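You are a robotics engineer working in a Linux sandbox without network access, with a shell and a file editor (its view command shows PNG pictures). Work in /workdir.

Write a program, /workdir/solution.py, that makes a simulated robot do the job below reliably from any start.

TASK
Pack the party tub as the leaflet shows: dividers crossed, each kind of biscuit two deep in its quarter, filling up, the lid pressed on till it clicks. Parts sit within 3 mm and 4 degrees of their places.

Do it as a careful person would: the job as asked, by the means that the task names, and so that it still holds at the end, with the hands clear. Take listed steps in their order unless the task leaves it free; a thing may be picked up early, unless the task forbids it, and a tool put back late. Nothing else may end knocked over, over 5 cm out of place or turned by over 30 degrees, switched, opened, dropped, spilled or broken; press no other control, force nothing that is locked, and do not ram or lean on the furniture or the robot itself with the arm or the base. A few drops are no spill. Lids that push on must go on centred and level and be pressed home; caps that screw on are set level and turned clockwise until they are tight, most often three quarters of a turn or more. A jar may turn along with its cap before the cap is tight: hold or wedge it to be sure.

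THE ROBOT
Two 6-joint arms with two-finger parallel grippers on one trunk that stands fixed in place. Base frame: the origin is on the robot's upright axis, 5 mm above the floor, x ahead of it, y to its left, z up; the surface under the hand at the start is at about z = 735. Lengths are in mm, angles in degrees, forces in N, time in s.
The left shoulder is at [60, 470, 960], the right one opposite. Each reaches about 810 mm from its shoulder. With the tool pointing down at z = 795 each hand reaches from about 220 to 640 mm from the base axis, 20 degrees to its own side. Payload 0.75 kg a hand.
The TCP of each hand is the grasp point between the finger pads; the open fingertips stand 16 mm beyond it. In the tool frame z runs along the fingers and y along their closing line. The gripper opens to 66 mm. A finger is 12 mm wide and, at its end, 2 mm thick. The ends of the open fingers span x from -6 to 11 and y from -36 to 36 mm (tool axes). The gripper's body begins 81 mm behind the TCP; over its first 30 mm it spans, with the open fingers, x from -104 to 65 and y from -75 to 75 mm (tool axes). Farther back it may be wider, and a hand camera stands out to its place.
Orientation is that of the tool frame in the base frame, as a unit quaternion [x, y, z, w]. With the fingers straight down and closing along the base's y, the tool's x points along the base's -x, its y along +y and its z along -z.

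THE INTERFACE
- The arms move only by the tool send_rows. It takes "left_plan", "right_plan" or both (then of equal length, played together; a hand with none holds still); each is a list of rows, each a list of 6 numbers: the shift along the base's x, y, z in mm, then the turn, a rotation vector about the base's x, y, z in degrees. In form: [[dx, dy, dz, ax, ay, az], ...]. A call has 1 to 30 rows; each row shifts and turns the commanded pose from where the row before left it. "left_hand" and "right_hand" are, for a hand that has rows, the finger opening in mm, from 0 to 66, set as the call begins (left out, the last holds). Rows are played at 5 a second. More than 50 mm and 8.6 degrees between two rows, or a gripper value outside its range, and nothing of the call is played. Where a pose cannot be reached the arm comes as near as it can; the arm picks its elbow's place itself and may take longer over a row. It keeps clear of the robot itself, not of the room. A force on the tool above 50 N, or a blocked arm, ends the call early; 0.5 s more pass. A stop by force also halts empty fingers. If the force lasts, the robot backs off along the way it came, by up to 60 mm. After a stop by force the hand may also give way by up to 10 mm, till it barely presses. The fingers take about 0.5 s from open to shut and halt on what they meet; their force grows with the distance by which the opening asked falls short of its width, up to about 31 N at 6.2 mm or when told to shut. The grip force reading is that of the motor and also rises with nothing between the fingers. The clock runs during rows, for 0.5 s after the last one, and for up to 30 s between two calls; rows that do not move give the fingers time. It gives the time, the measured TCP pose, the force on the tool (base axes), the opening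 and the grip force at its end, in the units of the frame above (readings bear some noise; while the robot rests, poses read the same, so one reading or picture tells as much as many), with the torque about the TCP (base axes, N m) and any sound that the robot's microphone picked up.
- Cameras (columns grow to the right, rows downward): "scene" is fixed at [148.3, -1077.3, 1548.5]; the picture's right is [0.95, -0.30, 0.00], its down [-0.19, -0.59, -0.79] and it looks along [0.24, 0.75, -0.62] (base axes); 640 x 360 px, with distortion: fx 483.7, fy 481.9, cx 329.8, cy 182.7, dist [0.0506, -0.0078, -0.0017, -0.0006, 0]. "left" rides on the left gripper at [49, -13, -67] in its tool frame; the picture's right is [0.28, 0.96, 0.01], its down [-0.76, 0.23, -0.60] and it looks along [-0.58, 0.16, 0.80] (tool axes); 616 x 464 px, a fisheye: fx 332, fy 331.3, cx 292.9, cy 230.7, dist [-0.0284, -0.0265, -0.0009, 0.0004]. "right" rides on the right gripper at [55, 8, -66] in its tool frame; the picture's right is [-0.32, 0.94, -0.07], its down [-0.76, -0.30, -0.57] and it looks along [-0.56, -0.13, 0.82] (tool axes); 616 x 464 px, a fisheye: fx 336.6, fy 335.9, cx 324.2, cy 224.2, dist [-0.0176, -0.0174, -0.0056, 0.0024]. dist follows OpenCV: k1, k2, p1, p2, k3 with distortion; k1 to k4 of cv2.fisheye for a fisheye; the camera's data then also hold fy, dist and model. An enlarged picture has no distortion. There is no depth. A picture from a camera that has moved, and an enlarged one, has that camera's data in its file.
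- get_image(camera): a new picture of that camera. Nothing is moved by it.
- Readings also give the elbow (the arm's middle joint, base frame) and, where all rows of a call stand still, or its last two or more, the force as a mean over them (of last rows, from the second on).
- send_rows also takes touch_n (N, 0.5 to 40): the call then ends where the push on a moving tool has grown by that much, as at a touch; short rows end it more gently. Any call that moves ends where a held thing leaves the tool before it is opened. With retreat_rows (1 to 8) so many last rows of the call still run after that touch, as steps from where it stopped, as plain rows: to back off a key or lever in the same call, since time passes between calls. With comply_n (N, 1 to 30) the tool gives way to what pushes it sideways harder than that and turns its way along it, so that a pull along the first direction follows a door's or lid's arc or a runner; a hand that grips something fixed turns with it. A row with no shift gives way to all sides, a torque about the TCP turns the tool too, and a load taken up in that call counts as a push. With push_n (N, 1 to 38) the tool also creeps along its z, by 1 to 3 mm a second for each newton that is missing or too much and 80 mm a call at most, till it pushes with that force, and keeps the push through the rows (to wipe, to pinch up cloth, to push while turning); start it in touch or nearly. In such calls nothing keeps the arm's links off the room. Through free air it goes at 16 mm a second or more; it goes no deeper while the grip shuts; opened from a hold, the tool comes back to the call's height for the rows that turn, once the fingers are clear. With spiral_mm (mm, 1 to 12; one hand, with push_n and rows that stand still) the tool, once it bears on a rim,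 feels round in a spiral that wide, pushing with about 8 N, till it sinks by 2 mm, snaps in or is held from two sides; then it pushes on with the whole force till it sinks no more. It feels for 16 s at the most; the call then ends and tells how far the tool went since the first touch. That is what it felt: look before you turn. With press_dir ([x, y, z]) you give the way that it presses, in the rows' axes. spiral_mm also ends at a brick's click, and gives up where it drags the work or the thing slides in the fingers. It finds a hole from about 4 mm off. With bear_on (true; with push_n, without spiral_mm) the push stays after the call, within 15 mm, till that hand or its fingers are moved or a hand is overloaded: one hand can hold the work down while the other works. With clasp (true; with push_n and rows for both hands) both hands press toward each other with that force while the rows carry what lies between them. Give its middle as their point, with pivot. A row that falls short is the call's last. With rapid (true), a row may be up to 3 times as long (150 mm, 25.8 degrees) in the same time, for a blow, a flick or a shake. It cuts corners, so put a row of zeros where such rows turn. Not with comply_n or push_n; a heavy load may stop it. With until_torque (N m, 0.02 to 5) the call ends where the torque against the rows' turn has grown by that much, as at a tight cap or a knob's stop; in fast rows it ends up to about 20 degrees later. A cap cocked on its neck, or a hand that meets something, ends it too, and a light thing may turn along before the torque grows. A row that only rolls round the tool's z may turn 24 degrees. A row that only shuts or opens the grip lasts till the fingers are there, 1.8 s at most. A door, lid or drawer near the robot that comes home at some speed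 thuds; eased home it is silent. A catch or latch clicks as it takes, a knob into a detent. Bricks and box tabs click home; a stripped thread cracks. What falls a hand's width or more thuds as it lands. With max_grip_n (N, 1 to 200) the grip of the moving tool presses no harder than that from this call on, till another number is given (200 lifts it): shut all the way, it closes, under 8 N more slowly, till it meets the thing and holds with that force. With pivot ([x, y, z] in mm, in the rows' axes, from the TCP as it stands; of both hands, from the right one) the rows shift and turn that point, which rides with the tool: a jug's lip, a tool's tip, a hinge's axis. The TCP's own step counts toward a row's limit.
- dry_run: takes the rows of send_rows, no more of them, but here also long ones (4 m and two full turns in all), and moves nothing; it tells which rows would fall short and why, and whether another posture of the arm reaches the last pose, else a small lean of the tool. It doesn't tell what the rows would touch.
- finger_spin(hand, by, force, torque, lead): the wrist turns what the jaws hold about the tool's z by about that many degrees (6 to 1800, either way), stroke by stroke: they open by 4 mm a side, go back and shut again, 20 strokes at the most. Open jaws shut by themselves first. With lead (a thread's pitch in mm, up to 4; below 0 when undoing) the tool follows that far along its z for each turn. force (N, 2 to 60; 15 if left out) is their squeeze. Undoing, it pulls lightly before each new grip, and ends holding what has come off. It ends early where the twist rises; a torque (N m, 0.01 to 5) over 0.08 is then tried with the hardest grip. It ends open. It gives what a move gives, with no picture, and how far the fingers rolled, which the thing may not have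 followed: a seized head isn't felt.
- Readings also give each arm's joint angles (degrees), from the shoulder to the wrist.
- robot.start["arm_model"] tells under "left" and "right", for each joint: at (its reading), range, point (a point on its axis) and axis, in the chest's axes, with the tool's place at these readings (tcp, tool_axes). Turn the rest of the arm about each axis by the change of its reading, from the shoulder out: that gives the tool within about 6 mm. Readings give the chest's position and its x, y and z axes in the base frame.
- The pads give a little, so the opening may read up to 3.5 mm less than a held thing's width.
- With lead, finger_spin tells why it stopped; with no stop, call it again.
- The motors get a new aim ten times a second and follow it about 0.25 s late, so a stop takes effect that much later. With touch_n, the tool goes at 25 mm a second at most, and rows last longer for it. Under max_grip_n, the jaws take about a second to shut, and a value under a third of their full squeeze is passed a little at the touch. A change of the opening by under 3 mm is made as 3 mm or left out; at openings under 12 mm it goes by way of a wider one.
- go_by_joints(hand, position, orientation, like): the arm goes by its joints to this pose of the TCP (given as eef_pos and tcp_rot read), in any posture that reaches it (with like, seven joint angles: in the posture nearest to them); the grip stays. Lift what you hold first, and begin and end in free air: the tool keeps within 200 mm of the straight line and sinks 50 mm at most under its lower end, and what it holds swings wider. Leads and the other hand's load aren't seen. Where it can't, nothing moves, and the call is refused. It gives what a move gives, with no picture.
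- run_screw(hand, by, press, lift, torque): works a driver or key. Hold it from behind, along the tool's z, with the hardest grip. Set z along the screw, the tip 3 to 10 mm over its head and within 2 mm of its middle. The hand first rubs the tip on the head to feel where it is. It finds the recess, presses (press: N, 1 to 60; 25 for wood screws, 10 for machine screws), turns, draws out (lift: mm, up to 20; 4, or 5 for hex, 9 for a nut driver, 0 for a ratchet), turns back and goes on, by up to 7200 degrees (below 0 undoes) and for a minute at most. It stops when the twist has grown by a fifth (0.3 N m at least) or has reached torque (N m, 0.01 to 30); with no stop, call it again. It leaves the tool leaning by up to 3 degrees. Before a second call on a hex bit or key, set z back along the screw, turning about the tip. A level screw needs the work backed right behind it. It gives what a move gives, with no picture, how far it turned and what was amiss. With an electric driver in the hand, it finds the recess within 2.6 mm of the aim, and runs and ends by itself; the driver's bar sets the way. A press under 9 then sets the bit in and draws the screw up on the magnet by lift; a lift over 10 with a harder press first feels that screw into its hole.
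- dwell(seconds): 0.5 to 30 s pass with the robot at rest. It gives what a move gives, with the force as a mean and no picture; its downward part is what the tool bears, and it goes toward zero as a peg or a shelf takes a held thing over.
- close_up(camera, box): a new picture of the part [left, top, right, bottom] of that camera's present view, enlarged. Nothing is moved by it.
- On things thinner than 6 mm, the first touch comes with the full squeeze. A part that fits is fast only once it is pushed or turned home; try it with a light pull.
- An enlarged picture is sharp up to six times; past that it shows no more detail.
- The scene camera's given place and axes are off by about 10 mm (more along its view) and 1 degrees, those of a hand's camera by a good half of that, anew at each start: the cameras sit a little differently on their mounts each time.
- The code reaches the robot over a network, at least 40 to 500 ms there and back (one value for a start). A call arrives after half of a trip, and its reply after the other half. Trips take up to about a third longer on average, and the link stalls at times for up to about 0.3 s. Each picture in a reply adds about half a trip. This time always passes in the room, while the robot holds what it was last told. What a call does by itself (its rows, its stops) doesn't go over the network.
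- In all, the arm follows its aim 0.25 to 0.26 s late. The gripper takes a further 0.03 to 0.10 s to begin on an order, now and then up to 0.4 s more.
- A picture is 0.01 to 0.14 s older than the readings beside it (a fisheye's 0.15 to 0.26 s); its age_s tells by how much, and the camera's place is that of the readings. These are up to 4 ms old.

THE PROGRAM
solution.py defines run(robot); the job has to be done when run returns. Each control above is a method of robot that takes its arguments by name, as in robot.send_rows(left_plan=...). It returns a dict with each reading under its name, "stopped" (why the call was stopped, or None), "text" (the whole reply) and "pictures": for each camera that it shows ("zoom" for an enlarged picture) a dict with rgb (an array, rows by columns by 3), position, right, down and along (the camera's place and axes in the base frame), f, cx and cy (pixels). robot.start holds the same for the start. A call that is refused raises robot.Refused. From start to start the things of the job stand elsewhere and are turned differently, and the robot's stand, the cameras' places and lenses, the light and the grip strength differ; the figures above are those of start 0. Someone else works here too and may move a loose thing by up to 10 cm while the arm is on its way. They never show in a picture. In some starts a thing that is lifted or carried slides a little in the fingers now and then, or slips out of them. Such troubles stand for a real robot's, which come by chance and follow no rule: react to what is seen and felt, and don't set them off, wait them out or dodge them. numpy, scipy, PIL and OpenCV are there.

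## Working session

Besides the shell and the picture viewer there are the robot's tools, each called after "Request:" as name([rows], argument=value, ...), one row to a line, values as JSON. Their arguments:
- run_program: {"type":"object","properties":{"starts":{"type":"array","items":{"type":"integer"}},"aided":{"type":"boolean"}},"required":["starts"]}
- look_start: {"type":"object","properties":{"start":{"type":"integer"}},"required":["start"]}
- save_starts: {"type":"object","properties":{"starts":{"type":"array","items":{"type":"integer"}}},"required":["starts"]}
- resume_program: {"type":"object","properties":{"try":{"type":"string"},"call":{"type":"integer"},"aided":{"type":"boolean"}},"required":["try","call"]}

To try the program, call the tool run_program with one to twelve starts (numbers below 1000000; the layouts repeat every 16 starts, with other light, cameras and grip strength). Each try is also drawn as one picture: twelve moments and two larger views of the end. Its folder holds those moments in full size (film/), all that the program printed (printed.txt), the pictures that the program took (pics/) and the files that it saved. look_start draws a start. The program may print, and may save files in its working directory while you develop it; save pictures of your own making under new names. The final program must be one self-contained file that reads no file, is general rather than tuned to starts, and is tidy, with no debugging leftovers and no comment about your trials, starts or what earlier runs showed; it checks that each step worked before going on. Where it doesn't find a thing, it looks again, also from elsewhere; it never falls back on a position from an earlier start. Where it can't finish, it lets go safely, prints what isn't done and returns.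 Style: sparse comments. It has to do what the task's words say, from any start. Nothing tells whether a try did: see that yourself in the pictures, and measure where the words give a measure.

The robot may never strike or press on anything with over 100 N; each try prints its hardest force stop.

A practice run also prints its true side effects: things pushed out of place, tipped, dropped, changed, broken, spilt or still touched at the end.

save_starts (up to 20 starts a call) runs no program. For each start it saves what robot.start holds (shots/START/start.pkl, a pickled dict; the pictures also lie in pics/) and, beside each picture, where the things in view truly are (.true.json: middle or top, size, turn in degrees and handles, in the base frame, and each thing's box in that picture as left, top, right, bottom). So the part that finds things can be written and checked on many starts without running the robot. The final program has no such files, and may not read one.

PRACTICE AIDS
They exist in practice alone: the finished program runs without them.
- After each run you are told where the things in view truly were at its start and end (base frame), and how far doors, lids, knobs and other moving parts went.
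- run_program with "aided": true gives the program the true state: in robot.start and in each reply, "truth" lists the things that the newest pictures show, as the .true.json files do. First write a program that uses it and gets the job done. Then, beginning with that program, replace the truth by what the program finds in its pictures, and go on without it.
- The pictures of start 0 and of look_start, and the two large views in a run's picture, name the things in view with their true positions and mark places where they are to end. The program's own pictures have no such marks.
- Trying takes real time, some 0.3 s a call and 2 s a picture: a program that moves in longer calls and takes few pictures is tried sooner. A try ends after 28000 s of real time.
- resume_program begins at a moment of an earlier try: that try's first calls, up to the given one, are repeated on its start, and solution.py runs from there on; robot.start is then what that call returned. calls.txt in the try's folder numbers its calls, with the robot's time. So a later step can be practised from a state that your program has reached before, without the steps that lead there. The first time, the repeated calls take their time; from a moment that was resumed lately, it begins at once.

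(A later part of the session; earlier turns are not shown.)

```bash
cd /workdir && cat src/e_search.py src/f_arm.py
```

```text
# ---------------------------------------------------------------- searching a picture

TABLE_AREA = np.array([[100.0, -920.0], [800.0, 540.0]])


def around(points, turns):
    return np.concatenate([np.asarray(points, float) @ rot_z(360 * i / turns).T for i in range(turns)])


class Pattern:
    """Probes of three points each: one on the thing, where the channel is high, and two beside it."""

    def __init__(self, channel, probes, step, yaws, scales=(1.0,)):
        self.channel, self.probes, self.step, self.yaws, self.scales = channel, probes, step, yaws, scales

    def search(self, view, camera, base, scale, centre, radius, count):
        """The best upright poses at height base near the centre, as (score, pose)."""
        low = np.maximum(centre[:2] - radius, TABLE_AREA[0])
        size = np.ceil((np.minimum(centre[:2] + radius, TABLE_AREA[1]) - low) / self.step).astype(int)
        if size.min() < 1:
            return []
        rim = int(1.1 * scale * norm(self.probes[..., :2]).max() / self.step) + 2
        ground = low + (np.moveaxis(np.indices(size + 2 * rim), 0, -1) - rim) * self.step
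        image = np.where(view.cover(self.channel) > 0, np.nan, cv2.blur(view.channels[self.channel], (3, 3)))
        levels = {}
        for z in np.unique(self.probes[..., 2]):
            points = np.dstack([ground, np.full(ground.shape[:2], base + z * scale)])
            levels[z] = sample(image, view.project(apply(inverse(camera), points)))
        # one of the two points beside a clear wall may be seen through it
        beside = np.minimum if self.channel == "tint" else np.maximum
        best, best_yaw = np.zeros(size, np.float32), np.zeros(size)
        for yaw, gain in itertools.product(self.yaws, self.scales):
            cells = np.round(self.probes @ rot_z(yaw).T * scale * gain / self.step).astype(int) + rim
            score = np.zeros(size, np.float32)
            for probe, cell in zip(self.probes, cells):
                on, one, other = (levels[z][i:i + size[0], j:j + size[1]] for z, (i, j, _) in zip(probe[:, 2], cell))
                vote = np.clip(on - beside(one, other), -0.3, 0.5)
                score += cv2.patchNaNs(vote, 0)
            score *= 2 / len(self.probes)
            best_yaw[score > best] = yaw
            best = np.maximum(best, score)
        smooth = cv2.GaussianBlur(best, (0, 0), 0.8)
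        found = []
        while len(found) < count and smooth.max() > 0.1:
            i, j = np.unravel_index(smooth.argmax(), smooth.shape)
            found.append((best[i, j], frame(rot_z(best_yaw[i, j]), [*(low + self.step * np.array([i, j])), base])))
            cv2.circle(smooth, (int(j), int(i)), int(20 / self.step), 0, -1)
        return found


TUB_PATTERN = Pattern("tint", around([[[73, y, 23], [89, y, 47], [84, y, 0]] for y in np.linspace(-60, 60, 9)], 4),
                      3.0, range(0, 90, 5), (0.94, 1.0, 1.06))
LID_PATTERN = Pattern("red", around([[[75, y, 10], [90, y, 10], [60, y, 10]] for y in np.linspace(-55, 55, 6)], 4),
                      3.0, range(0, 90, 5), (0.94, 1.0, 1.06))
DIVIDER_PATTERN = Pattern("pale", around([[[x, 0, 17], [x, 14, 17], [x, -14, 17]] for x in np.linspace(6, 70, 9)], 2),
                          1.5, range(0, 180, 3))
RIDGE_PATTERN = Pattern("shine", around([[[x, 0, 34], [x, 4, 34], [x, -4, 34]] for x in np.linspace(6, 70, 9)], 2),
                        1.0, np.arange(0, 180, 1.5))
BISCUIT_PATTERN = Pattern("colour", around([[[r, 0, 8], [28, 0, 5], [28, 0, 5]] for r in (12, 17)], 12), 2.0, [0])


KINDS = ("pandan", "butter", "chocolate", "strawberry")
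HUE_LIMITS = (-140, -88, -51, -11, 45)
# front left, front right, back right, back left: in the tub, and as drawn on the leaflet
QUARTERS = 39.4 * np.array([[-1, 1], [-1, -1], [1, -1], [1, 1]])
DRAWN_ANGLES = np.radians([198, 295, 20, 112])


def hue_of(rgb):
    red, blue = np.log(rgb[..., 0] / rgb[..., 1]), np.log(rgb[..., 2] / rgb[..., 1])
    return np.degrees(np.arctan2(blue, red)), np.hypot(red, blue)


def visible(view, image, T, points):
    """Values of an image at points of a frame given in the camera's; NaN where they are covered."""
    pixels = view.project(apply(T, points))
    values = sample(image, pixels)
    values[~(sample(view.hidden, pixels) < 0.5)] = np.nan
    return values


def biscuit_kind(view, T):
    """The kind of the biscuit at this pose, if it has the colour of one and a filling on top."""
    colours = []
    for points in (ring(15, 11, 24), ring(5, 9, 12)):
        values = visible(view, view.rgb, T, points)
        if np.isnan(values).mean() > 0.6:
            return None
        colours.append(np.nanmedian(values, 0))
    body, filling = colours
    hue, strength = hue_of(body)
    index = np.searchsorted(HUE_LIMITS, hue) - 1
    if strength < 0.2 or not 0 <= index < 4:
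        return None
    redder = np.log(filling[0] / filling[1] * body[1] / body[0])
    return KINDS[index] if redder * (1 if index < 2 else -1) > 0.13 else None


def slot_scores(view, T):
    """For a divider known only by its long edges: {slot: (score, shift of its middle along it)}."""
    along = np.arange(-140, 140.1, 0.5)
    face = np.copysign(1.5, inverse(T)[1, 3])

    def profile(channel, y, z):
        points = np.c_[along, np.full(len(along), y), np.full(len(along), z)]
        values = ndimage.convolve1d(visible(view, view.channels[channel], T, points), np.ones(3) / 3)
        return lambda shift: np.roll(values, -int(round(2 * shift)))

    def vote(values, most):
        return np.clip(np.nan_to_num(values) / most, 0, 1)

    def gap(channel, y, z, most):
        at = profile(channel, y, z)
        return vote(np.minimum(at(-5), at(5)) - at(0), most)

    top = profile("light", 0, DIVIDER_HEIGHT)
    ends = sum(vote(top(s * (DIVIDER_HALF - 3)) - top(s * (DIVIDER_HALF + 3)), 0.3) for s in (-1, 1))
    slots = {1: gap("pale", -face / 2, DIVIDER_HEIGHT, 0.4) + gap("light", 0, DIVIDER_HEIGHT, 0.4),
             -1: gap("pale", face, 3, 0.4) + gap("pale", face, 9, 0.4)}
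    scores = {slot: ndimage.gaussian_filter1d(ends / 2 + slots[slot] - slots[-slot] / 2, 2) * (abs(along) < 55)
              for slot in slots}
    return {slot: (score.max(), along[score.argmax()]) for slot, score in scores.items()}


def drawn_order(sheet):
    """Finds four different biscuits drawn round a point of a flattened leaflet: score, kinds, (row, column)."""
    hue, strength = hue_of(sheet)
    paper = ndimage.uniform_filter(ndimage.maximum_filter(sheet.min(2), 31), 31)
    bright = sheet.max(2) > 0.55 * paper
    marks = {"pandan": (-140 < hue) & (hue < -88) & (strength > 0.2),
             "butter": (-88 < hue) & (hue < -42) & (strength > 0.28) & bright,
             "chocolate": (-70 < hue) & (hue < -5) & (strength > 0.12) & (strength < 0.9) & ~bright,
             "strawberry": (-15 < hue) & (hue < 45) & (strength > 0.18) & (strength < 0.75) & bright}
    marks = {kind: ndimage.maximum_filter(ndimage.gaussian_filter(mark.astype(float), 6), 5)
             for kind, mark in marks.items()}
    results = []
    for radius in (19, 23, 28):
        shifts = np.round(radius * np.c_[-np.sin(DRAWN_ANGLES), np.cos(DRAWN_ANGLES)]).astype(int)
        at = [{kind: np.roll(mark, -shift, (0, 1)) for kind, mark in marks.items()} for shift in shifts]
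        for order in itertools.permutations(KINDS):
            score = np.min([place[kind] for place, kind in zip(at, order)], 0)
            results.append((score.max(), order, np.unravel_index(score.argmax(), score.shape)))
    return max(results)
# ---------------------------------------------------------------- moving an arm

REACH = 580.0
TREMOR = np.array([0.08, 0.12, 0.16, 0.16, 0.15, 0.16])
COMPLIANCE = np.array([0, 0.011, 0.0073, 0, 0, 0])
FINGERTIP = np.array([3.4, 0.0, 16.0])


def pointing(heading, pitch=0.0):
    """The tool pointing down with its camera looking along the heading, the fingers pitched that way."""
    return rot_z(heading) @ rot_y(-pitch) @ np.diag([-1.0, 1.0, -1.0])


def tips_at(R, point):
    return frame(R, point - R @ FINGERTIP)


class Arm:
    """Friction makes each joint trail its command by some slack, so the command leads by as much."""

    def __init__(self, robot, world, side):
        self.robot, self.world, self.side = robot, world, side
        self.reply = robot.start
        self.sounds = []
        self.held = None
        self.command = self.joints - self.sag(self.joints)
        self.friction = np.array([0.13, 1.22, 0.37, 0.12, 0.25, 0.16])
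        # for each joint, the covariance of its command and its friction
        self.cov = np.array([np.diag([0.1, (0.2 * f) ** 2]) for f in self.friction])

    @property
    def joints(self):
        return self.world.joints[self.side]

    @property
    def pose(self):
        return self.world.pose(self.side)

    @property
    def tips(self):
        return apply(self.pose, FINGERTIP)

    @property
    def opening(self):
        return self.reply[self.side + "_opening"]

    def bearing(self, point):
        x, y = (point - SHOULDERS[self.side])[:2]
        return np.degrees(np.arctan2(y, x))

    def reaches(self, T):
        q = self.world.joints_for(self.side, T)
        T = forward(self.side, q)
        wrist, body = wrist_of(self.side, T), apply(T, [0, 0, -95])
        trunk = 216 + max(50 * abs(T[0, 1]), -36 * T[0, 0]) - 39 * (body[2] > 940)
        return (130 < norm(wrist[:2]) and norm(wrist) < REACH and (body[0] > trunk or abs(body[1]) > 350)
                and abs(q[3]) < 70 and 6 < q[4] < 120 and abs(q[5]) < 165)

    def load(self, q):
        return norm(wrist_of(self.side, forward(self.side, q))[:2]) / 500

    def slack(self, q):
        return self.friction * [1, 0.3 + 0.7 * self.load(q), 1, 1, 1, 1]

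    def sag(self, q):
        return np.array([0, 1.42 * self.load(q), max(1.1 * np.sin(np.radians(q[1] + q[2])) - 0.58, 0), 0, 0, 0])

    def send(self, rows, opening=None, **options):
        options[self.side + "_plan"] = np.round(rows, 4).tolist()
        if opening is not None:
            options[self.side + "_hand"] = float(np.clip(opening, 0, 66))
        self.reply = self.robot.send_rows(**options)
        if self.reply.get("heard"):
            self.sounds.append(str(self.reply["heard"]))
        for side in SHOULDERS:
            self.world.moved(side, read_joints(self.reply, side))
        return self.reply

    def follow(self, path, **options):
        """Plays joint waypoints. Returns why the move was stopped, if it was."""
        q, run, commands = self.joints, np.zeros(6), [self.command]
        for target in path:
            step = target - q
            step *= (step * run > 0) | (abs(step) > 0.6 * TREMOR)
            run = np.where(run * step < 0, step, run + step)
            q = q + step
            commands.append(target - self.sag(target) + np.sign(run) * self.slack(target))
        rows = []
        for a, b in zip(commands, commands[1:]):
            row = difference(forward(self.side, b), forward(self.side, a))
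            parts = int(max(norm(row[:3]) / 48, norm(row[3:]) / 8.3)) + 1
            rows += [row / parts] * parts
        rows += [np.zeros(6)] * 2
        for i in range(0, len(rows), 30):
            if self.send(rows[i:i + 30], **options)["stopped"]:
                self.forget_command()
                return self.reply["stopped"]
        self.cov[:, 0, 0] += TREMOR ** 2 * (0.06 + norm(commands[-1] - self.command) / 100)
        self.command = commands[-1]
        self.learn(np.sign(run) * ((run + self.joints - q) * np.sign(run) > TREMOR))
        return None

    def learn(self, dragged):
        slack = self.slack(self.joints)
        lead = self.command - self.joints + self.sag(self.joints)
        for j in range(6):
            way = dragged[j] or np.sign(lead[j]) * (abs(lead[j]) > slack[j])
            if way:
                effect = np.array([-1.0, way * slack[j] / self.friction[j]])
                gain = self.cov[j] @ effect / (effect @ self.cov[j] @ effect + TREMOR[j] ** 2)
                change = gain * (lead[j] - way * slack[j])
                self.command[j] += change[0]
                self.friction[j] = max(self.friction[j] + change[1], 0.02)
                self.cov[j] -= np.outer(gain, effect @ self.cov[j])

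    def forget_command(self):
        self.command = self.joints - self.sag(self.joints)
        self.cov[:, 0, 0] = 4.0

    def glide(self, *poses, step=30.0, **options):
        """Moves along straight lines through these poses."""
        path = [self.joints]
        for T in poses:
            start, goal = path[-1], self.world.joints_for(self.side, T)
            A, B = forward(self.side, start), forward(self.side, goal)
            turn = max(norm(difference(B, A)[3:]), abs(goal[5] - start[5]) / 1.5)
            count = int(max(norm(B[:3, 3] - A[:3, 3]) / step, turn / 7.5)) + 1
            for t in np.arange(1, count + 1) / count:
                q = backward(self.side, frame(unit(((1 - t) * A + t * B)[:3, :3].T).T, ((1 - t) * A + t * B)[:3, 3]))
                path.append(np.r_[q[:5], (1 - t) * start[5] + t * goal[5]])
        return self.follow(path[1:], **options)

    def miss(self, T, lever=40.0, upright=0.5):
        """How far the tool is from a pose, in mm, counting turns at the end of a lever."""
        error = difference(T, self.pose)
        return norm(np.r_[error[:2], upright * error[2], lever * np.radians(error[3:])])

    def go(self, *poses, within=None, lever=40.0, upright=0.5, **options):
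        """Glides through the poses and, if asked, corrects until it is near enough to the last one."""
        stopped = self.glide(*poses, **options)
        for attempt in range(10):
            if stopped:
                raise Failed(f"the {self.side} arm was stopped: {stopped}")
            if within is None or self.miss(poses[-1], lever, upright) < within + 0.04 * attempt ** 2:
                return
            stopped = self.glide(poses[-1])
        raise Failed(f"the {self.side} arm did not get to its place")

    def grip(self, opening, force=None):
        options = {} if force is None else {"max_grip_n": force}
        self.send(np.zeros((4, 6)), opening, **options)
        return self.opening

    def press(self, force):
        """Bears straight down from where the tool is, loading only the joints that carry the force."""
        q = self.joints
        drop = np.array([forward(self.side, q)[2, 3] - forward(self.side, q + 0.01 * e)[2, 3] for e in np.eye(6)])
        strain = force * drop / 0.01 * COMPLIANCE
        goal = q - self.sag(q) + strain + np.clip(strain, 0, self.slack(q)) * [0, 1, 0, 0, 0, 0]
        row = difference(forward(self.side, goal), forward(self.side, self.command))
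        self.command = goal
        if self.send([row / 6] * 6 + [np.zeros(6)] * 4)["stopped"]:
            self.forget_command()
```

```bash
cd /workdir && cat src/g_eyes.py
```

```text
# ---------------------------------------------------------------- finding and following things

class Thing:
    """How a part looks, what it stands on, the convex bodies that hide what is behind it, and its play in a grip."""

    def __init__(self, shape, pattern, level, bodies, slide=(2.5, 0.5, 2.5, 1, 4, 2)):
        self.shape, self.pattern, self.level, self.bodies, self.slide = shape, pattern, level, bodies, np.array(slide)


def biscuit(kind=None, channel="colour"):
    shape = partial(biscuit_shape, girth=GIRTHS.get(kind, 1.0), channel=channel)
    return Thing(shape, BISCUIT_PATTERN, TRAY_FLOOR, [np.r_[ring(22, 0, 16), ring(22, BISCUIT_HEIGHT, 16)]])


def divider(slot, channel):
    bodies = [box((x, x + 38), (-1.5, 1.5), (0, DIVIDER_HEIGHT)) for x in range(-76, 76, 38)]
    return Thing(partial(divider_shape, slot=slot, channel=channel), DIVIDER_PATTERN, BOARD_TOP, bodies,
                 (2.5, 0, 2.5, 0, 5, 0))


GIRTHS = dict(zip(KINDS, (0.99, 1.003, 1.014, 0.993)))
SLOTS = {"lower divider": 1, "upper divider": -1}
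TUB = Thing(tub_shape, TUB_PATTERN, 0.0, [])
LID = Thing(lid_shape, LID_PATTERN, BOARD_TOP,
            [KNOB] + [box((x, x + 54), (LID_PANE_HALF, LID_HALF), (3, 10)) @ R.T for R in SIDES for x in (-81, -27, 27)])


class Eyes:
    """Takes pictures and feeds what they show to the filter."""

    def __init__(self, robot, world, arms):
        self.robot, self.world, self.arms = robot, world, arms
        self.things = {}
        self.loose = {}
        self.as_laid_out = True
        self.serial = itertools.count(1)
        self.lenses = {camera: View(picture, camera) for camera, picture in robot.start["pictures"].items()}

    def calibrate(self, side, view):
        """Finds where a hand's camera truly sits from the outline of the fingers."""
        def shape(eye):
            return finger_shape(eye, self.arms[side].opening)

        T = self.world.pose(side, view.camera)
        pieces = apply(T, shape(inverse(T)[:3, 3])[0][1])
        inward = 3 * edge_normals(view.project(pieces))
        shifts = np.array(list(itertools.product(range(-20, 21), range(-20, 21), range(-21, 22, 3))), float)
        pixels = view.project(pieces[:, 0] + shifts[:, None])
        light = np.minimum(view.channels["light"], 1.2)
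        score = np.nansum(sample(light, pixels - inward) - sample(light, pixels + inward), 1)
        fit = self.world.fit(view, side, shape, shifted(T, shifts[score.argmax()]), 2.5)
        if fit.share > 0.7:
            self.world.accept(view, side, fit)
        return fit.share > 0.7

    def take(self, camera, points=None):
        """A new picture, enlarged round these points of the base frame where that helps."""
        lens, picture = self.lenses[camera], None
        if points is not None:
            pixels = lens.project(apply(inverse(self.world.pose(lens.camera)), points))
            low, high = np.clip(pixels.min(0), 0, lens.size), np.clip(pixels.max(0), 0, lens.size)
            if 20 < (high - low).min() and (high - low).max() < 430:
                box = [int(v) for v in np.r_[low, high]]
                picture = self.robot.close_up(camera=camera, box=box)["pictures"]["zoom"]
        if picture is None:
            picture = self.robot.get_image(camera=camera)["pictures"][camera]
        return View(picture, camera)

    def look(self, camera, points=None):
        """A new picture with the robot masked."""
        return self.mask(self.take(camera, points))

    def mask(self, view):
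        for side, arm in self.arms.items():
            T = self.world.pose(side, view.camera)
            for finger in (-1, 1):
                taper = np.concatenate([finger_corners(arm.opening, finger, length) for length in (15, 30, 45, 60)])
                knuckle = [[x, finger * (arm.opening / 2 + y), z]
                           for half, inner, outer, z in ((16, 4, 18, -22), (20, 4, 32, -29), (24, 6, 34, -44))
                           for x in (-half, half) for y in (inner, outer)]
                for part in (apply(T, taper), apply(T, knuckle)):
                    if part[:, 2].min() > 5:
                        view.hide(part)
        black = ((view.channels["light"] < 0.5) & (view.channels["colour"] < 0.45)).astype(np.float32)
        view.hidden += cv2.dilate(cv2.erode(black, np.ones((7, 7), np.uint8)), np.ones((11, 11), np.uint8))
        return view

    def candidates(self, view, thing, centre, radius, count):
        world = self.world
        base = world.pose("table")[2, 3] + thing.level * world.scale
        return thing.pattern.search(view, world.pose(view.camera), base, world.scale, centre, radius, count)

    def stand(self, name, thing, T):
        """Enters a thing as standing upright at about this place."""
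        local = inverse(self.world.pose("table")) @ T
        anchor = frame(rot_z(yaw_of(local)), [*local[:2, 3], thing.level * self.world.scale])
        self.things[name] = thing
        if thing is TUB:
            play = spread(25, 0.1, 0.1, 10)
        elif self.as_laid_out or thing.level == BOARD_TOP:
            play = spread(25, 0.5, 0.4, 10)
        else:
            play = spread(25, 4, 3, 10)
        self.world.link(name, "table", anchor, play)

    def placed(self, view, fit):
        """The pose of a fit in the base frame."""
        return self.world.pose(view.camera) @ frame(fit.pose[:3, :3], fit.pose[:3, 3] * self.world.scale)

    def trial(self, view, thing, T, reach=7.0):
        """Fits a thing near this pose without any change to what is known."""
        self.stand("trial", thing, T)
        return self.world.fit(view, "trial", thing.shape, reach=reach)

    def adopt(self, view, name, thing, T, share=0.6, count=22, reach=7.0):
        """Enters a thing afresh if the picture shows it near this pose."""
        fit = self.trial(view, thing, T, reach)
        good = fit.share >= share and fit.count >= count and fit.surprise < 5
        if good:
            self.stand(name, thing, T)
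            self.world.accept(view, name, fit)
        return good

    def refit(self, view, name, start=None, reach=None):
        """Fits a known thing, beginning where it is thought to be or at this pose in the base frame."""
        if start is not None:
            start = inverse(self.world.pose(view.camera)) @ start
            start[:3, 3] /= self.world.scale
        return self.world.fit(view, name, self.things[name].shape, start, reach)

    def best_fit(self, view, name, starts, reach=2.5):
        return max((self.refit(view, name, T, reach) for T in starts), key=lambda fit: fit.support - fit.surprise)

    def believe(self, view, name, fit, share, count):
        good = fit.share >= share and fit.count >= count and fit.surprise < 5
        if good:
            self.world.accept(view, name, fit)
        return good

    def track(self, view, name, share=0.6, count=16, start=None):
        """Refines a thing that is about where it is thought to be."""
        return self.believe(view, name, self.refit(view, name, start, None if start is None else 6.0), share, count)

    def track_held(self, view, arm):
        """Refines what a hand holds, which may have slid or swung between the fingers."""
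        world, name, grip = self.world, arm.held, arm.side + " grip"
        world.fade(grip, 1.0, 0.05 * self.things[name].slide)
        firm, cov = self.refit(view, name), world.cov.copy()
        world.fade(grip, 1.0, self.things[name].slide)
        starts = [world.pose(grip) @ frame(rot_y(swing)) @ world.pose(name, grip) for swing in (0, -5, 5, -11, 11)]
        slid = self.best_fit(view, name, starts)
        starts = [shifted(self.placed(view, slid), shift * world.pose(grip)[:3, 0]) for shift in range(-4, 5, 2)]
        slid = self.best_fit(view, name, starts, 1.3)
        seen = slid.support - slid.surprise > firm.support + 2.5 and self.believe(view, name, slid, 0.6, 14)
        if not seen:
            world.cov = cov
            seen = self.believe(view, name, firm, 0.5, 10)
        self.cover(view, name)
        return seen

    def cover(self, view, name):
        for body in self.things[name].bodies:
            points = apply(self.world.pose(name, view.camera), body * self.world.scale)
            if points[:, 2].min() > 5:
                view.hide(points, 2)

    def track_tub(self, view, contents, rim=True):
        """Refines the tub's pose from its own outline and those of its contents, as one body."""
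        world = self.world
        parts = [(self.things[name].shape, world.expect(name, "tub")[0]) for name in ["tub"] * rim + contents]

        def shape(eye):
            return [(channel, apply(T, pieces), np.hypot(roughness, 0.2)) for part, T in parts
                    for channel, pieces, roughness in part(apply(inverse(T), eye))]

        fit = max((world.fit(view, "tub", shape, reach=reach) for reach in (2.0, 4.5, 9.0)), key=lambda fit: fit.support)
        return self.believe(view, "tub", fit, 0.5, 14)

    def find(self, view, name):
        """Tracks the tub or the lid, and searches round its place if it is not there."""
        if self.track(view, name, share=0.68):
            return True
        thing, last = self.things[name], self.world.pose(name)
        for _, T in self.candidates(view, thing, last[:3, 3], 130, 3):
            T = frame(rot_z(yaw_of(last) + wrap(yaw_of(T) - yaw_of(last), 90)), T[:3, 3])
            if self.track(view, name, 0.65, 22, T) or self.adopt(view, name, thing, T, 0.7, 30):
                return True
        return False

    def within(self, name, point, margin=0.0):
        """Whether a point lies over or under the tub or the lid."""
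        return (name in self.things and abs(apply(inverse(self.world.pose(name)), point)[:2]).max()
                < TUB_HALF * self.world.scale + margin)

    def in_tub(self, point, margin=0.0):
        return self.within("tub", point, margin)

    def notice_biscuits(self, view):
        """Brings the list of biscuits outside the tub up to date. Returns those that the picture shows."""
        camera, seen = self.world.pose(view.camera), []
        for score, T in self.candidates(view, biscuit(), camera[:3, 3], 420, 24):
            if score < 0.6 or self.in_tub(T[:3, 3]):
                continue
            fit = self.trial(view, biscuit(), T)
            kind, T = biscuit_kind(view, fit.pose), frame(p=self.placed(view, fit)[:3, 3])
            if kind is None or fit.share < 0.7 or fit.count < 24:
                continue
            distances = {name: norm(self.world.pose(name)[:2, 3] - T[:2, 3])
                         for name in self.loose if self.loose[name] == kind}
            name = min(distances, key=distances.get, default=None)
            if name is None or distances[name] > 36:
                name = f"{kind} biscuit {next(self.serial)}"
            if name not in seen and (name in self.loose and self.track(view, name, start=T)
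                                     or self.adopt(view, name, biscuit(kind), T)):
                self.loose[name] = kind
                seen.append(name)
        for name in set(self.loose) - set(seen):
            colour = visible(view, view.channels["colour"], self.world.pose(name, view.camera), ring(14, 8, 12))
            if (colour < 0.3).mean() > 0.9 and not self.in_tub(self.world.pose(name)[:3, 3]):
                del self.loose[name]
        return seen

    def divider_lines(self, view, centre, radius):
        """Poses of what may be upright dividers, unsure along their length."""
        world, lines = self.world, []
        base = world.pose("table")[2, 3] + BOARD_TOP * world.scale
        for pattern, least, most in ((DIVIDER_PATTERN, 0.55, 2), (RIDGE_PATTERN, 0.65, 4)):
            for score, T in pattern.search(view, world.pose(view.camera), base, world.scale, centre, radius, 14):
                if (score > least and len(lines) < most
                        and not any(self.within(name, T[:3, 3], 2) for name in ("tub", "lid"))
                        and all(abs(apply(inverse(other), T[:3, 3])[1]) > 12 for other in lines)):
                    lines.append(T)
        return lines

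    def identify_divider(self, view, centre, name):
        """Enters the divider if the picture shows its slot. Tells whether it does."""
        options = []
        for T in self.divider_lines(view, centre, 110):
            fit = self.trial(view, divider(0, "pale"), T, 5.0)
            scores = slot_scores(view, fit.pose)
            score, shift = scores[SLOTS[name]]
            if fit.share > 0.45 and score > max(1.2, scores[-SLOTS[name]][0]):
                options.append((score, self.placed(view, fit) @ frame(p=(shift * self.world.scale, 0, 0))))
        return any(self.adopt(view, name, divider(SLOTS[name], "pale"), T, 0.55, 20, 2.5)
                   for _, T in sorted(options, key=lambda option: -option[0]))

    def clutter(self, view, points):
        """How much edge or colour the picture shows at points of the base frame, from 0 to 1; NaN if unseen."""
        light = np.log(view.channels["light"])
        edges = cv2.morphologyEx(cv2.blur(light, (3, 3)), cv2.MORPH_GRADIENT, np.ones((3, 3), np.uint8))
        image = np.clip(np.maximum(edges / 0.2 - 0.25, view.channels["colour"] / 0.3 - 1), 0, 1)
        return visible(view, image, inverse(self.world.pose(view.camera)), points)

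    def read_leaflet(self, side):
        """The kinds in the order of the quarters, if this camera sees them drawn behind the tub."""
        tub = self.world.pose("tub")
        camera = inverse(self.world.pose(side + " camera"))
        up, across = np.mgrid[420:30:-1, 450:-450:-1]
        plane = apply(tub, np.dstack([300 + 0.57 * up, across, 0.82 * up]))

        def read(view, points):
            return drawn_order(np.nan_to_num(visible(view, view.rgb, camera, points), nan=0.5))

        score, _, (row, column) = read(self.look(side), plane)
        if score < 0.04:
            return None
        panel = plane[max(row - 55, 0):row + 55, max(column - 55, 0):column + 55]
        score, order, _ = read(self.take(side, panel[::10, ::10].reshape(-1, 3)), panel)
        return order if score > 0.15 else None
```

```bash
cd /workdir && cat src/h_job.py
```

```text
# ---------------------------------------------------------------- the job

CLEAR_HEIGHT = 92.0
SOFT_GRIP, FULL_GRIP = 5, 200
BISCUIT_TOLERANCE = 2.2


def cheapest(options, what):
    """The plan of the cheapest (cost, arm, poses, plan) whose poses the arm reaches."""
    for _, arm, poses, plan in sorted(options, key=lambda option: option[0]):
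        if all(arm.reaches(T) for T in poses):
            return plan
    raise Failed(f"{what} is out of reach")


class Job:
    def __init__(self, robot):
        self.world = World(robot.start)
        self.arms = {side: Arm(robot, self.world, side) for side in SHOULDERS}
        self.left, self.right = self.arms["left"], self.arms["right"]
        self.eyes = Eyes(robot, self.world, self.arms)
        self.order = None
        self.tray_spots = []
        self.fitted = []
        self.stacks = [[] for _ in QUARTERS]
        self.lost = []

    # ------------------------------------------------------------ getting about

    def place(self, name, offset=(0, 0, 0)):
        return apply(self.world.pose(name), np.array(offset) * self.world.scale)

    def on_table(self, x, y, height=0.0):
        return np.array([x, y, self.world.pose("table")[2, 3] + height])

    def other(self, arm):
        return self.left if arm is self.right else self.right

    def holder(self):
        return next((arm for arm in self.arms.values() if arm.held), None)

    def raised(self, T):
        return shifted(T, UP * max(self.on_table(0, 0, CLEAR_HEIGHT)[2] - apply(T, FINGERTIP)[2], 0))

    def rise(self, arm):
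        T = self.raised(arm.pose)
        if T[2, 3] > arm.pose[2, 3] + 8:
            arm.go(shifted(arm.pose, 4 * UP), shifted(arm.pose, 8 * UP), T, step=12)

    def park(self, arm):
        T = frame(pointing(0), SHOULDERS[arm.side] + [260, 0, 20])
        if norm(difference(T, arm.pose)[:3]) > 40:
            self.rise(arm)
            arm.go(shifted(arm.pose, UP * max(T[2, 3] - 60 - arm.pose[2, 3], 0) / 2), T)

    def travel(self, arm, T, **options):
        """Goes to a pose over the top of everything, with the other arm out of the way."""
        if np.sign(SHOULDERS[arm.side][1]) * (T[1, 3] - self.other(arm).pose[1, 3]) < 380:
            self.park(self.other(arm))
        if norm(T[:2, 3] - arm.pose[:2, 3]) < 15 and norm(difference(T, arm.pose)[3:]) < 8:
            arm.go(T, step=12, **options)
        else:
            self.rise(arm)
            arm.go(self.raised(T), T, **options)

    def aim(self, arm, target, distance, heading=None, pitch=0, **options):
        """Brings a point into the part of the hand camera's view that the fingers leave free."""
        eye = self.world.pose(arm.side + " camera", arm.side)[:3, 3]
        spot = eye + distance * unit(np.array([-0.27, -eye[1] / 170, 1.0]))
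        wanted, fuss = (arm.bearing(target), 0.04) if heading is None else (heading, 0.5)
        plans = []
        for lean, turn in itertools.product(range(pitch, 50, 5), range(-120, 121, 30)):
            R = pointing(wanted + turn, lean)
            T = frame(R, target - R @ spot)
            plans.append((lean + fuss * abs(turn), arm, [T], T))
        self.travel(arm, cheapest(plans, f"a view of {np.round(target[:2])}"), **options)

    def nearest_arm(self, point):
        return min(self.arms.values(), key=lambda arm: norm(point - SHOULDERS[arm.side]))

    def locate(self, arm, name):
        """Finds the tub or the lid again, from ever farther off."""
        for distance, x, y in ((230, 0, 0), (320, 0, 0), (320, 0, -110), (320, 0, 110), (320, 100, 0), (320, -70, 0)):
            self.aim(arm, self.place(name) + [x, y, 20], distance)
            if self.eyes.find(self.eyes.look(arm.side), name):
                return
        raise Failed(f"the {name} is no longer to be seen")

    # ------------------------------------------------------------ looking the table over

    def tour(self):
        """Pictures of the whole table, the likeliest parts first."""
        for x in (380, 500, 270):
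            for arm, ys in ((self.right, (-90, -250, -410, -570)), (self.left, (300, 150, 0))):
                for y in ys:
                    self.aim(arm, self.on_table(x, y), 330, 0, -10, opening=66)
                    yield self.eyes.look(arm.side), y == 0

    def survey(self):
        eyes, tubs = self.eyes, []
        for side, arm in self.arms.items():
            if not eyes.calibrate(side, eyes.lenses[side]):
                self.aim(arm, self.on_table(380, SHOULDERS[side][1] / 4), 300, 0, opening=66)
                if not eyes.calibrate(side, eyes.take(side)):
                    raise Failed(f"the {side} camera does not show the fingers")
        for view, round_done in self.tour():
            below = self.world.pose(view.camera)[:3, 3]
            if "lid" not in eyes.things:
                any(score > 0.6 and eyes.adopt(view, "lid", LID, T, 0.75, 40)
                    for score, T in eyes.candidates(view, LID, below, 350, 2))
            elif norm((self.place("lid") - below)[:2]) < 300:
                eyes.find(view, "lid")
            eyes.notice_biscuits(view)
            tubs += eyes.candidates(view, TUB, below, 350, 6)
            if round_done and "lid" in eyes.things and self.pick_out_tub(tubs):
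                self.tray_spots = [self.place(name) for name in eyes.loose]
                eyes.as_laid_out = False
                return
        raise Failed("the tub and its lid were not found")

    def pick_out_tub(self, candidates):
        tried = []
        for _, T in sorted(candidates, key=lambda candidate: -candidate[0]):
            centre = T[:3, 3]
            if (len(tried) == 4 or norm(centre - self.place("lid")) < 130
                    or any(norm(centre - other) < 60 for other in tried)
                    or any(norm(centre - self.place(name)) < 85 for name in self.eyes.loose)):
                continue
            tried.append(centre)
            arm = self.nearest_arm(centre)
            self.aim(arm, centre + 20 * UP, 230)
            view = self.eyes.look(arm.side)
            for _, near in self.eyes.candidates(view, TUB, centre, 110, 3):
                if self.eyes.adopt(view, "tub", TUB, frame(rot_z(wrap(yaw_of(near), 90)), near[:3, 3]), 0.7, 32):
                    return True
        return False

    def read_leaflet(self):
        for across, pitch, distance in ((-40, 40, 400), (100, 40, 400), (-160, 35, 360), (220, 35, 360)):
            target = self.place("tub", (370, across, 110))
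            arm = self.nearest_arm(self.place("tub", (0, across, 0)))
            self.aim(arm, target, distance, yaw_of(self.world.pose("tub")), pitch, opening=66)
            self.order = self.eyes.read_leaflet(arm.side)
            if self.order:
                return
        raise Failed("the leaflet could not be read")

    # ------------------------------------------------------------ taking and letting go

    def close_on(self, arm, name, force, least, most, play):
        opening = arm.grip(0, force)
        if not least < opening < most:
            arm.grip(max(opening, most) + 6)
            raise Failed(f"the fingers missed the {name}")
        arm.held, grip = name, arm.side + " grip"
        self.world.link(grip, arm.side, frame(p=FINGERTIP - 6 * UP), np.zeros(6))
        T = self.world.pose(name, grip)
        square = np.degrees(np.cross(T[:3, 1], [0, np.sign(T[1, 1]), 0])) * (name in SLOTS)
        self.world.link(name, grip, frame(rot(square) @ T[:3, :3], T[:3, 3] * [1, 0, 1]), play)

    def let_go(self, arm, wider):
        arm.held = None
        arm.grip(arm.opening + wider)
        self.rise(arm)

    def contents(self):
        return self.fitted + [stack[-1] for stack in self.stacks if stack]

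    def watch(self, arm):
        """Measures the held thing and the tub under it in one picture. Tells whether the tub is still there."""
        view = self.eyes.look(arm.side)
        if not self.eyes.track_held(view, arm) and arm.held not in SLOTS:
            raise Failed(f"the {arm.held} has shifted in the fingers")
        self.world.fade("tub", 1.0, spread(0.8, 0, 0, 0.4))
        return self.eyes.track_tub(view, self.contents(), arm.held != "lid")

    def hover(self, arm, target, **options):
        """Holds a thing at a pose over the tub until a picture of both confirms it."""
        for _ in range(4):
            self.travel(arm, target(), within=1.6, **options)
            if not self.watch(arm):
                self.locate(self.other(arm) if arm.held == "lid" else arm, "tub")
            elif arm.miss(target(), **options) < 3.5:
                return
        raise Failed(f"the {arm.held} could not be lined up with the tub")

    def look_into_tub(self, arm, towards=(0, 0)):
        """Measures the tub and its contents from above. Returns the parts that are about where they should be."""
        self.world.fade("tub", 1.0, spread(1.5, 0, 0, 0.7))
        for _ in range(2):
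            self.aim(arm, self.place("tub", (*towards, 20)), 185, pitch=-10, opening=66)
            view = self.eyes.look(arm.side)
            if self.eyes.find(view, "tub"):
                return [name for name in self.contents() if self.eyes.track(view, name)]
            self.locate(arm, "tub")
        raise Failed("the tub cannot be made out")

    def room(self, T, opening):
        """The least gap between the fingers and the tub's walls or dividers, with the tool at this pose."""
        k, local, gaps = self.world.scale, inverse(self.world.pose("tub")) @ T, [50.0]
        for side in (-1, 1):
            tip, root = apply(local, finger_corners(opening, side)).reshape(2, 4, 3)

            def below(z):
                return np.r_[tip, tip + (root - tip) * np.maximum((z - tip[:, 2:]) / (root - tip)[:, 2:], 0)]

            if tip[:, 2].min() < TUB_HEIGHT * k:
                points = below(TUB_HEIGHT * k)
                beyond = abs(points[:, :2]) - np.interp(points[:, 2:], [0, TUB_HEIGHT * k], [TUB_FOOT_HALF, TUB_HALF]) * k
                outside = beyond.min(0).max()
                inside = min(-beyond.max() - 2.5,
                             (below((TUB_FLOOR + DIVIDER_HEIGHT) * k)[:, :2] * np.sign(tip[:, :2].mean(0))).min() - 1.5)
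                gaps.append(max(inside, outside))
        return min(gaps)

    # ------------------------------------------------------------ dividers

    def find_divider(self, name):
        eyes, arm = self.eyes, self.right
        guesses = [self.place(name)] if name in eyes.things else []
        away = unit((self.place("lid") - self.place("tub")) * [1, 1, 0])
        guesses += [self.place("lid") + 150 * rot_z(turn) @ away for turn in (0, 50, -50, 110, -110)]
        for guess in guesses:
            guess = np.maximum(guess, [230, -np.inf, 0])
            self.aim(arm, guess, 280, 0, opening=66)
            lines = eyes.divider_lines(eyes.look(arm.side), guess, 150)
            for T in lines:
                centre = T[:3, 3]
                heading = wrap(yaw_of(T), 180)
                across = rot_z(heading)[:, 1]
                across = across * np.sign(across @ (centre - self.place("lid")))
                for side in (1, -1):
                    self.aim(arm, centre + 75 * side * across + 17 * UP, 210, heading)
                    view = eyes.look(arm.side, centre + ring(115, 17, 12))
                    if eyes.identify_divider(view, centre, name):
                        return
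        raise Failed(f"the {name} was not found")

    def divider_seat(self, name, flip, height=0.0):
        turn = 90 * (SLOTS[name] > 0) + flip
        return self.world.pose("tub") @ frame(rot_z(turn), (TUB_FLOOR * self.world.scale + height) * UP)

    def take_divider(self, name):
        world, arm = self.world, self.right
        self.find_divider(name)
        options = []
        for turn, along, pitch, flip in itertools.product((0, 180), (22, -22), range(0, 31, 5), (0, 180)):
            tips = rot_z(turn) @ [along, 0, DIVIDER_HEIGHT * world.scale - 13]
            hold = tips_at(pointing(turn, pitch), tips)
            poses = [world.pose(name) @ hold, self.divider_seat(name, flip) @ hold]
            twist = sum(abs(world.joints_for(arm.side, T)[5]) for T in poses)
            options.append((pitch + 12 * (along < 0) + twist / 30, arm, poses, (hold, flip)))
        hold, self.flip = cheapest(options, f"the {name}")

        def grasp(height):
            return shifted(world.pose(name) @ hold, height * UP)

        self.travel(arm, grasp(30), within=2, opening=20)
        if not self.eyes.track(self.eyes.look(arm.side), name, 0.45, 8):
            raise Failed(f"the {name} has moved")
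        arm.go(grasp(20), within=1.5)
        arm.go(grasp(0), within=1.2, step=5)
        self.eyes.track(self.eyes.look(arm.side), name, 0.45, 6)
        if arm.miss(grasp(0)) > 1.2:
            arm.go(grasp(0), within=1.2)
        self.close_on(arm, name, FULL_GRIP, 0.8, 6, [1.2, 0.12, 1.5, 0.25, 0.4, 0.3])
        self.eyes.track_held(self.eyes.look(arm.side), arm)
        self.eyes.things[name] = divider(SLOTS[name], "any")
        arm.go(shifted(arm.pose, 25 * UP), step=5)
        return arm

    def fit_divider(self, name):
        world = self.world
        arm = self.holder() or self.take_divider(name)

        def seat(height, turn=0):
            return self.divider_seat(name, self.flip + turn, height * world.scale) @ inverse(world.pose(name, arm.side))

        self.hover(arm, lambda: seat(60), lever=76)
        # turned aside, its ends pass the rim with room to spare
        aside = min((-14, 14), key=lambda turn: not arm.reaches(seat(40, turn)))
        arm.go(seat(52, aside), within=2, lever=76, step=6)
        arm.go(seat(40, aside), within=1.7, lever=50, upright=1, step=3)
        arm.go(seat(40), within=1.6, lever=76, upright=0.7, step=2)
        self.watch(arm)
        arm.go(seat(38), within=1.0, lever=76, upright=0.3, step=3)
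        for height in (24, 10, 0.5):
            arm.go(seat(height), step=3)
            if arm.pose[2, 3] - seat(height)[2, 3] > 4.5:
                raise Failed(f"the {name} stuck on its way down")
        self.let_go(arm, 10)
        world.link(name, "tub", inverse(world.pose("tub")) @ self.divider_seat(name, self.flip),
                   spread(0.7, 0.4, 0.7, 0.4))
        self.fitted.append(name)
        self.look_into_tub(arm, (-25, -25))

    # ------------------------------------------------------------ biscuits

    def biscuit_seat(self, quarter, layer):
        return self.place("tub", [*QUARTERS[quarter], TUB_FLOOR + layer * BISCUIT_HEIGHT])

    def quarter_plan(self, arm, quarter, layer, normal=None):
        """(pitch, turn) to hold a biscuit level in its quarter, the fingers square to the dividers, or None."""
        seat, yaw = self.biscuit_seat(quarter, layer), yaw_of(self.world.pose("tub"))
        plans = []
        for turn, pitch in itertools.product((-180, -90, 0, 90), range(-6, 22, 3)):
            R = pointing(yaw + turn, pitch)
            tilt = 0 if normal is None else np.degrees(np.arccos(min(R[2] @ normal, 1)))
            if tilt < 12 and all(arm.reaches(tips_at(R, seat + height * UP)) for height in (8, 66)):
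                plans.append((abs(pitch) + tilt ** 2 / 10 + abs(wrap(yaw + turn - arm.bearing(seat))) / 45, pitch, turn))
        return min(plans)[1:] if plans else None

    def least_pitch(self, arm, point):
        bearing = arm.bearing(point)
        turns = (0, 90, -90, 120, -120) if point[0] < 280 else (0,)
        return next((pitch for pitch in range(0, 37, 3) for turn in turns
                     if arm.reaches(tips_at(pointing(bearing + turn, pitch), point))), np.inf)

    def choose_biscuit(self, kind, arm):
        def known():
            return [name for name in self.eyes.loose if self.eyes.loose[name] == kind]

        if not known():
            for view, _ in self.tour():
                self.eyes.notice_biscuits(view)
                if known():
                    break
            else:
                raise Failed(f"no {kind} biscuit was found")
        return min(known(), key=lambda name: (not self.eyes.in_tub(self.place(name)),
                                              self.least_pitch(arm, self.place(name)),
                                              norm(self.place(name) - SHOULDERS[arm.side])))

    def biscuit_hold(self, arm, name, view, pitch):
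        """How best to take a biscuit as it lies: the tool's turn, the tips' offset from its middle, the opening."""
        width = 2 * BISCUIT_RADIUS * self.world.scale
        middle, normal = self.place(name, BISCUIT_HEIGHT / 2 * UP), self.world.pose(name)[:3, 2]
        inside, near = self.eyes.in_tub(middle), self.eyes.in_tub(middle, 55)
        opening = width + (5 if inside else 11)
        pads = around([[x, width / 2 + y, 0] for x in (-8, -4, 0, 4, 8) for y in (4, 6, 8, 10, 13)], 2)
        options = []
        for heading in yaw_of(self.world.pose("tub")) + np.arange(0, 360, 15):
            cost = abs(wrap(heading - arm.bearing(middle))) / 45
            if not inside:
                cost += 60 * np.nan_to_num(self.eyes.clutter(view, middle + pads @ rot_z(heading).T), nan=0.3).mean()
            for lean, roll, back in itertools.product(range(-24, 25, 6) if inside else range(-36, 37, 3),
                                                      (0, -5, 5)[:1 + 2 * inside], (0, -5, 5)[:1 + 2 * inside]):
                R = pointing(heading, lean) @ rot([roll, 0, 0])
                offset = back * rot_z(heading)[:, 0] + 1.5 * inside * UP
                T = tips_at(R, middle + offset)
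                pinch = 12 * max(1.5 - self.room(T, opening), 0) if near else 0
                options.append((cost + pinch + abs(lean - pitch) + abs(back) + 100 * abs(R[:, 1] @ normal),
                                arm, [T, T @ frame(p=-24 * UP)], (R, offset, opening)))
        return cheapest(options, f"the {name}")

    def take_biscuit(self, arm, name, pitch):
        eyes, width = self.eyes, 2 * BISCUIT_RADIUS * self.world.scale
        inside, view = eyes.in_tub(self.place(name)), None
        if not inside:
            self.aim(arm, self.place(name, (0, 0, 8)), 180, opening=66)
            view = eyes.look(arm.side)
            if name not in eyes.notice_biscuits(view):
                eyes.loose.pop(name, None)
                raise Failed(f"the {name} has moved")
        R, offset, opening = self.biscuit_hold(arm, name, view, pitch)

        def grasp(distance):
            return tips_at(R, self.place(name, BISCUIT_HEIGHT / 2 * UP) + offset - distance * R[:, 2])

        self.travel(arm, grasp(45 if inside else 24), within=2, opening=opening)
        view = eyes.look(arm.side)
        if not eyes.track(view, name):
            eyes.notice_biscuits(view)
            raise Failed(f"the {name} has moved")
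        arm.go(grasp(11), within=1.3, step=6)
        arm.go(grasp(0), within=1.4, upright=0.8, step=4)
        self.close_on(arm, name, SOFT_GRIP, width - 7, width + 5, spread(1.5, 1, 2, 1))
        del eyes.loose[name]
        if inside:
            arm.go(arm.pose @ frame(p=-40 * UP), step=8)
        self.rise(arm)

    def free_spot(self, giver, taker):
        """A clear place on the tray or the table that both arms reach."""
        eyes = self.eyes
        self.aim(giver, self.on_table(360, 10), 330, opening=None)
        view = eyes.look(giver.side)
        eyes.notice_biscuits(view)
        tray = cv2.convexHull(np.float32(self.tray_spots)[:, :2].copy())
        patch = np.concatenate([ring(radius, 3, 2 * radius) for radius in range(4, 37, 3)])
        others = [self.place(other) for other in eyes.loose]
        options = []
        for x, y in itertools.product(range(240, 480, 10), range(-120, 130, 10)):
            on_tray = cv2.pointPolygonTest(tray, (x, y), True) > -20
            spot = self.on_table(x, y, TRAY_FLOOR * on_tray)
            if eyes.in_tub(spot, 50) or any(norm(spot - other) < 56 for other in others):
                continue
            clutter = np.nan_to_num(eyes.clutter(view, spot + patch), nan=0.2).mean()
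            if clutter < 0.25:
                there, back = self.least_pitch(giver, spot), self.least_pitch(taker, spot + [0, 0, 30])
                if back <= 12 and there <= 18:
                    cost = 200 * clutter + there + back + 10 * (not on_tray) + norm(spot - SHOULDERS[taker.side]) / 15
                    options.append((cost, giver, [], spot))
        return cheapest(options, "a free place between the arms")

    def set_down(self, giver, taker):
        """Sets the held biscuit down where the taker gets a good hold of it."""
        name, spot = giver.held, self.free_spot(giver, taker)
        normal = self.world.pose(name, giver.side)[:3, 2]

        def rest(R, height):
            middle = apply(self.world.pose(name, giver.side), BISCUIT_HEIGHT / 2 * UP)
            depth = BISCUIT_HEIGHT / 2 * abs(R[2] @ normal) + BISCUIT_RADIUS * norm(R[:2] @ normal)
            return frame(R, spot + (depth + height) * UP - R @ middle)

        options = []
        for turn, lean in itertools.product(range(-120, 121, 30), range(-36, 37, 3)):
            R = pointing(giver.bearing(spot) + turn, lean)
            options.append((abs(turn) / 45 + abs(lean) / 10 - 300 * abs(R[2] @ normal), giver, [rest(R, 0), rest(R, 25)], R))
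        R = cheapest(options, "the place between the arms")
        self.travel(giver, rest(R, 25), within=2.5)
        self.eyes.track_held(self.eyes.look(giver.side), giver)
        giver.go(rest(R, 8), within=2, upright=1, step=8)
        giver.go(rest(R, 1.5), step=3)
        self.let_go(giver, 10)
        self.world.link(name, "table", frame(p=spot - self.on_table(0, 0)), spread(4, 2, 1, 1))
        self.eyes.loose[name] = name.split()[0]

    def fetch_biscuit(self, quarter, layer):
        """Gets a biscuit of the right kind into a hand that can seat it, by way of the other hand if need be."""
        plans = {arm: self.quarter_plan(arm, quarter, layer) for arm in self.arms.values()}
        pitches = {arm: plan[0] for arm, plan in plans.items() if plan}
        if not pitches:
            raise Failed("the tub is out of reach")
        packer = min(pitches, key=lambda arm: (pitches[arm], arm is self.left))
        for _ in range(4):
            arm = self.holder()
            if arm is None:
                name = self.choose_biscuit(self.order[quarter], packer)
                needs = {arm: self.least_pitch(arm, self.place(name)) for arm in self.arms.values()}
                direct = [arm for arm in pitches if max(needs[arm] - 6, pitches[arm]) <= pitches[packer] + 3]
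                arm = min(direct or needs, key=lambda arm: needs[arm] + pitches.get(arm, 0) * bool(direct))
                self.take_biscuit(arm, name, pitches[arm] if direct else 3)
            plan = self.quarter_plan(arm, quarter, layer, self.world.pose(arm.held, arm.side)[:3, 2])
            if plan and plan[0] <= pitches[packer] + 6:
                return arm, plan
            self.set_down(arm, packer)
        raise Failed("the biscuit could not be brought within reach")

    def pack_biscuit(self, quarter, layer):
        world = self.world
        arm, (pitch, turn) = self.fetch_biscuit(quarter, layer)
        name = arm.held

        def seat(height):
            R = pointing(yaw_of(world.pose("tub")) + turn, pitch)
            middle = apply(world.pose(name, arm.side), BISCUIT_HEIGHT / 2 * UP)
            return frame(R, self.biscuit_seat(quarter, layer) + (height + BISCUIT_HEIGHT / 2) * UP - R @ middle)

        self.hover(arm, lambda: seat(58 - 12 * layer))
        wider = 4.5 + 2 * layer
        low = next((height for height in range(2, 9) if self.room(seat(height), arm.opening + wider) > 0.8), 9)
        arm.go(seat(low + 8), within=1.5, step=10)
        self.watch(arm)
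        arm.go(seat(low), within=0.9, lever=20, upright=0.35, step=3)
        self.let_go(arm, wider)
        world.link(name, "tub", frame(p=np.r_[QUARTERS[quarter], TUB_FLOOR + layer * BISCUIT_HEIGHT] * world.scale),
                   spread(3, 0.5, 1, 1))
        self.stacks[quarter].append(name)
        seen = name in self.look_into_tub(arm, QUARTERS[quarter] / 2)
        error = norm((self.place(name) - self.biscuit_seat(quarter, layer))[:2])
        if not seen or error > BISCUIT_TOLERANCE:
            self.eyes.loose[self.stacks[quarter].pop()] = self.order[quarter]
            raise Failed(f"the {name} lies {error:.1f} mm from its place")

    # ------------------------------------------------------------ the lid

    def lid_seat(self, turn, height=0.0):
        return self.world.pose("tub") @ frame(rot_z(turn), (LID_SEAT * self.world.scale + height) * UP)

    def take_lid(self):
        world, arm = self.world, self.right
        self.locate(arm, "lid")
        options = []
        for heading, pitch, turn in itertools.product(range(0, 360, 15), range(0, 31, 5), range(0, 360, 90)):
            hold = tips_at(pointing(heading, pitch), (16 * world.scale + pitch / 10) * UP)
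            poses = [world.pose("lid") @ hold, self.lid_seat(turn) @ hold]
            twist = sum(abs(world.joints_for(arm.side, T)[5]) for T in poses)
            options.append((pitch + twist / 45 + abs(wrap(heading, 90)) / 10, arm, poses, (hold, turn)))
        hold, self.flip = cheapest(options, "the lid")

        def grasp(height):
            return shifted(world.pose("lid") @ hold, height * UP)

        self.travel(arm, grasp(40), within=2, opening=46)
        if not self.eyes.track(self.eyes.look(arm.side), "lid"):
            raise Failed("the lid has moved")
        arm.go(grasp(22), within=2)
        arm.go(grasp(0), within=1.3, step=6)
        self.close_on(arm, "lid", FULL_GRIP, 17, 33, [1, 0.5, 1.3, 0.5, 0.6, 1])
        for stack in self.stacks:
            self.eyes.things[stack[-1]] = biscuit(stack[-1].split()[0], "any")
        arm.go(shifted(arm.pose, 80 * UP), step=10)
        return arm

    def set_lid(self):
        world = self.world
        arm = self.holder() or self.take_lid()

        def seat(height):
            return self.lid_seat(self.flip, height) @ inverse(world.pose("lid", arm.side))

        self.hover(arm, lambda: seat(60), lever=80)
        self.hover(arm, lambda: seat(20), lever=80)
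        arm.sounds.clear()
        arm.go(seat(11), within=1.1, lever=80, upright=0.3, step=3)
        arm.go(seat(2.5), step=2)
        self.let_go(arm, 18)
        world.link("lid", "tub", inverse(world.pose("tub")) @ self.lid_seat(self.flip, 2), spread(3, 3, 2, 2))
        self.lid_error()

    def lid_error(self):
        """Measures the lid against the parts seen through it: the step from its seat to where it lies."""
        arm, eyes = self.right, self.eyes
        self.aim(arm, self.place("lid", 20 * UP), 165, pitch=-10, opening=66)
        self.world.fade("tub", 1.0, spread(3, 0, 0, 1))
        self.world.fade("lid", 1.0, spread(2, 2, 1, 1))
        view = eyes.look(arm.side)
        seen = eyes.track(view, "lid", start=self.world.pose("lid"))
        eyes.cover(view, "lid")
        if not (seen and eyes.track_tub(view, self.contents(), False)):
            raise Failed("the lid is not to be seen on the tub")
        return difference(self.world.pose("lid"), self.lid_seat(self.flip))

    def press_lid(self):
        arm = self.right
        knob = self.place("lid", (0, 0, KNOB_TOP))
        R = pointing(arm.bearing(knob), self.least_pitch(arm, knob))
        self.travel(arm, tips_at(R, knob + 25 * UP), opening=0)
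        arm.go(tips_at(R, knob + 10 * UP), within=1.5)
        arm.go(tips_at(R, knob), step=2)
        for force in (8, 14, 20, 25, 30, 34, 38, 41):
            arm.press(force)
            if any("snap" in sound or "click" in sound for sound in arm.sounds):
                break
        arm.press(0)
        arm.go(shifted(arm.pose, 10 * UP), shifted(arm.pose, 80 * UP), step=10)
        self.lid_error()

    # ------------------------------------------------------------ the whole

    def steps(self):
        yield "look the table over", self.survey, ()
        yield "read the leaflet", self.read_leaflet, ()
        for name in SLOTS:
            yield f"fit the {name}", self.fit_divider, (name,)
        for layer, quarter in itertools.product(range(2), range(4)):
            yield f"pack quarter {quarter + 1}, layer {layer + 1}", self.pack_biscuit, (quarter, layer)
        yield "set the lid on", self.set_lid, ()
        yield "press the lid home", self.press_lid, ()

    def recover(self):
        for arm in self.arms.values():
            if arm.held and arm.grip(0) < 0.8:
                arm.held = None
            self.rise(arm)


def run(robot):
    job = Job(robot)
    steps = list(job.steps())
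    for index, (label, step, arguments) in enumerate(steps):
        for _ in range(4):
            try:
                step(*arguments)
                break
            except (Failed, robot.Refused) as problem:
                print(f"{label}: {problem}")
                job.recover()
        else:
            print("Not done:", "; ".join(label for label, _, _ in steps[index:]))
            break
    for arm in job.arms.values():
        job.park(arm)
```

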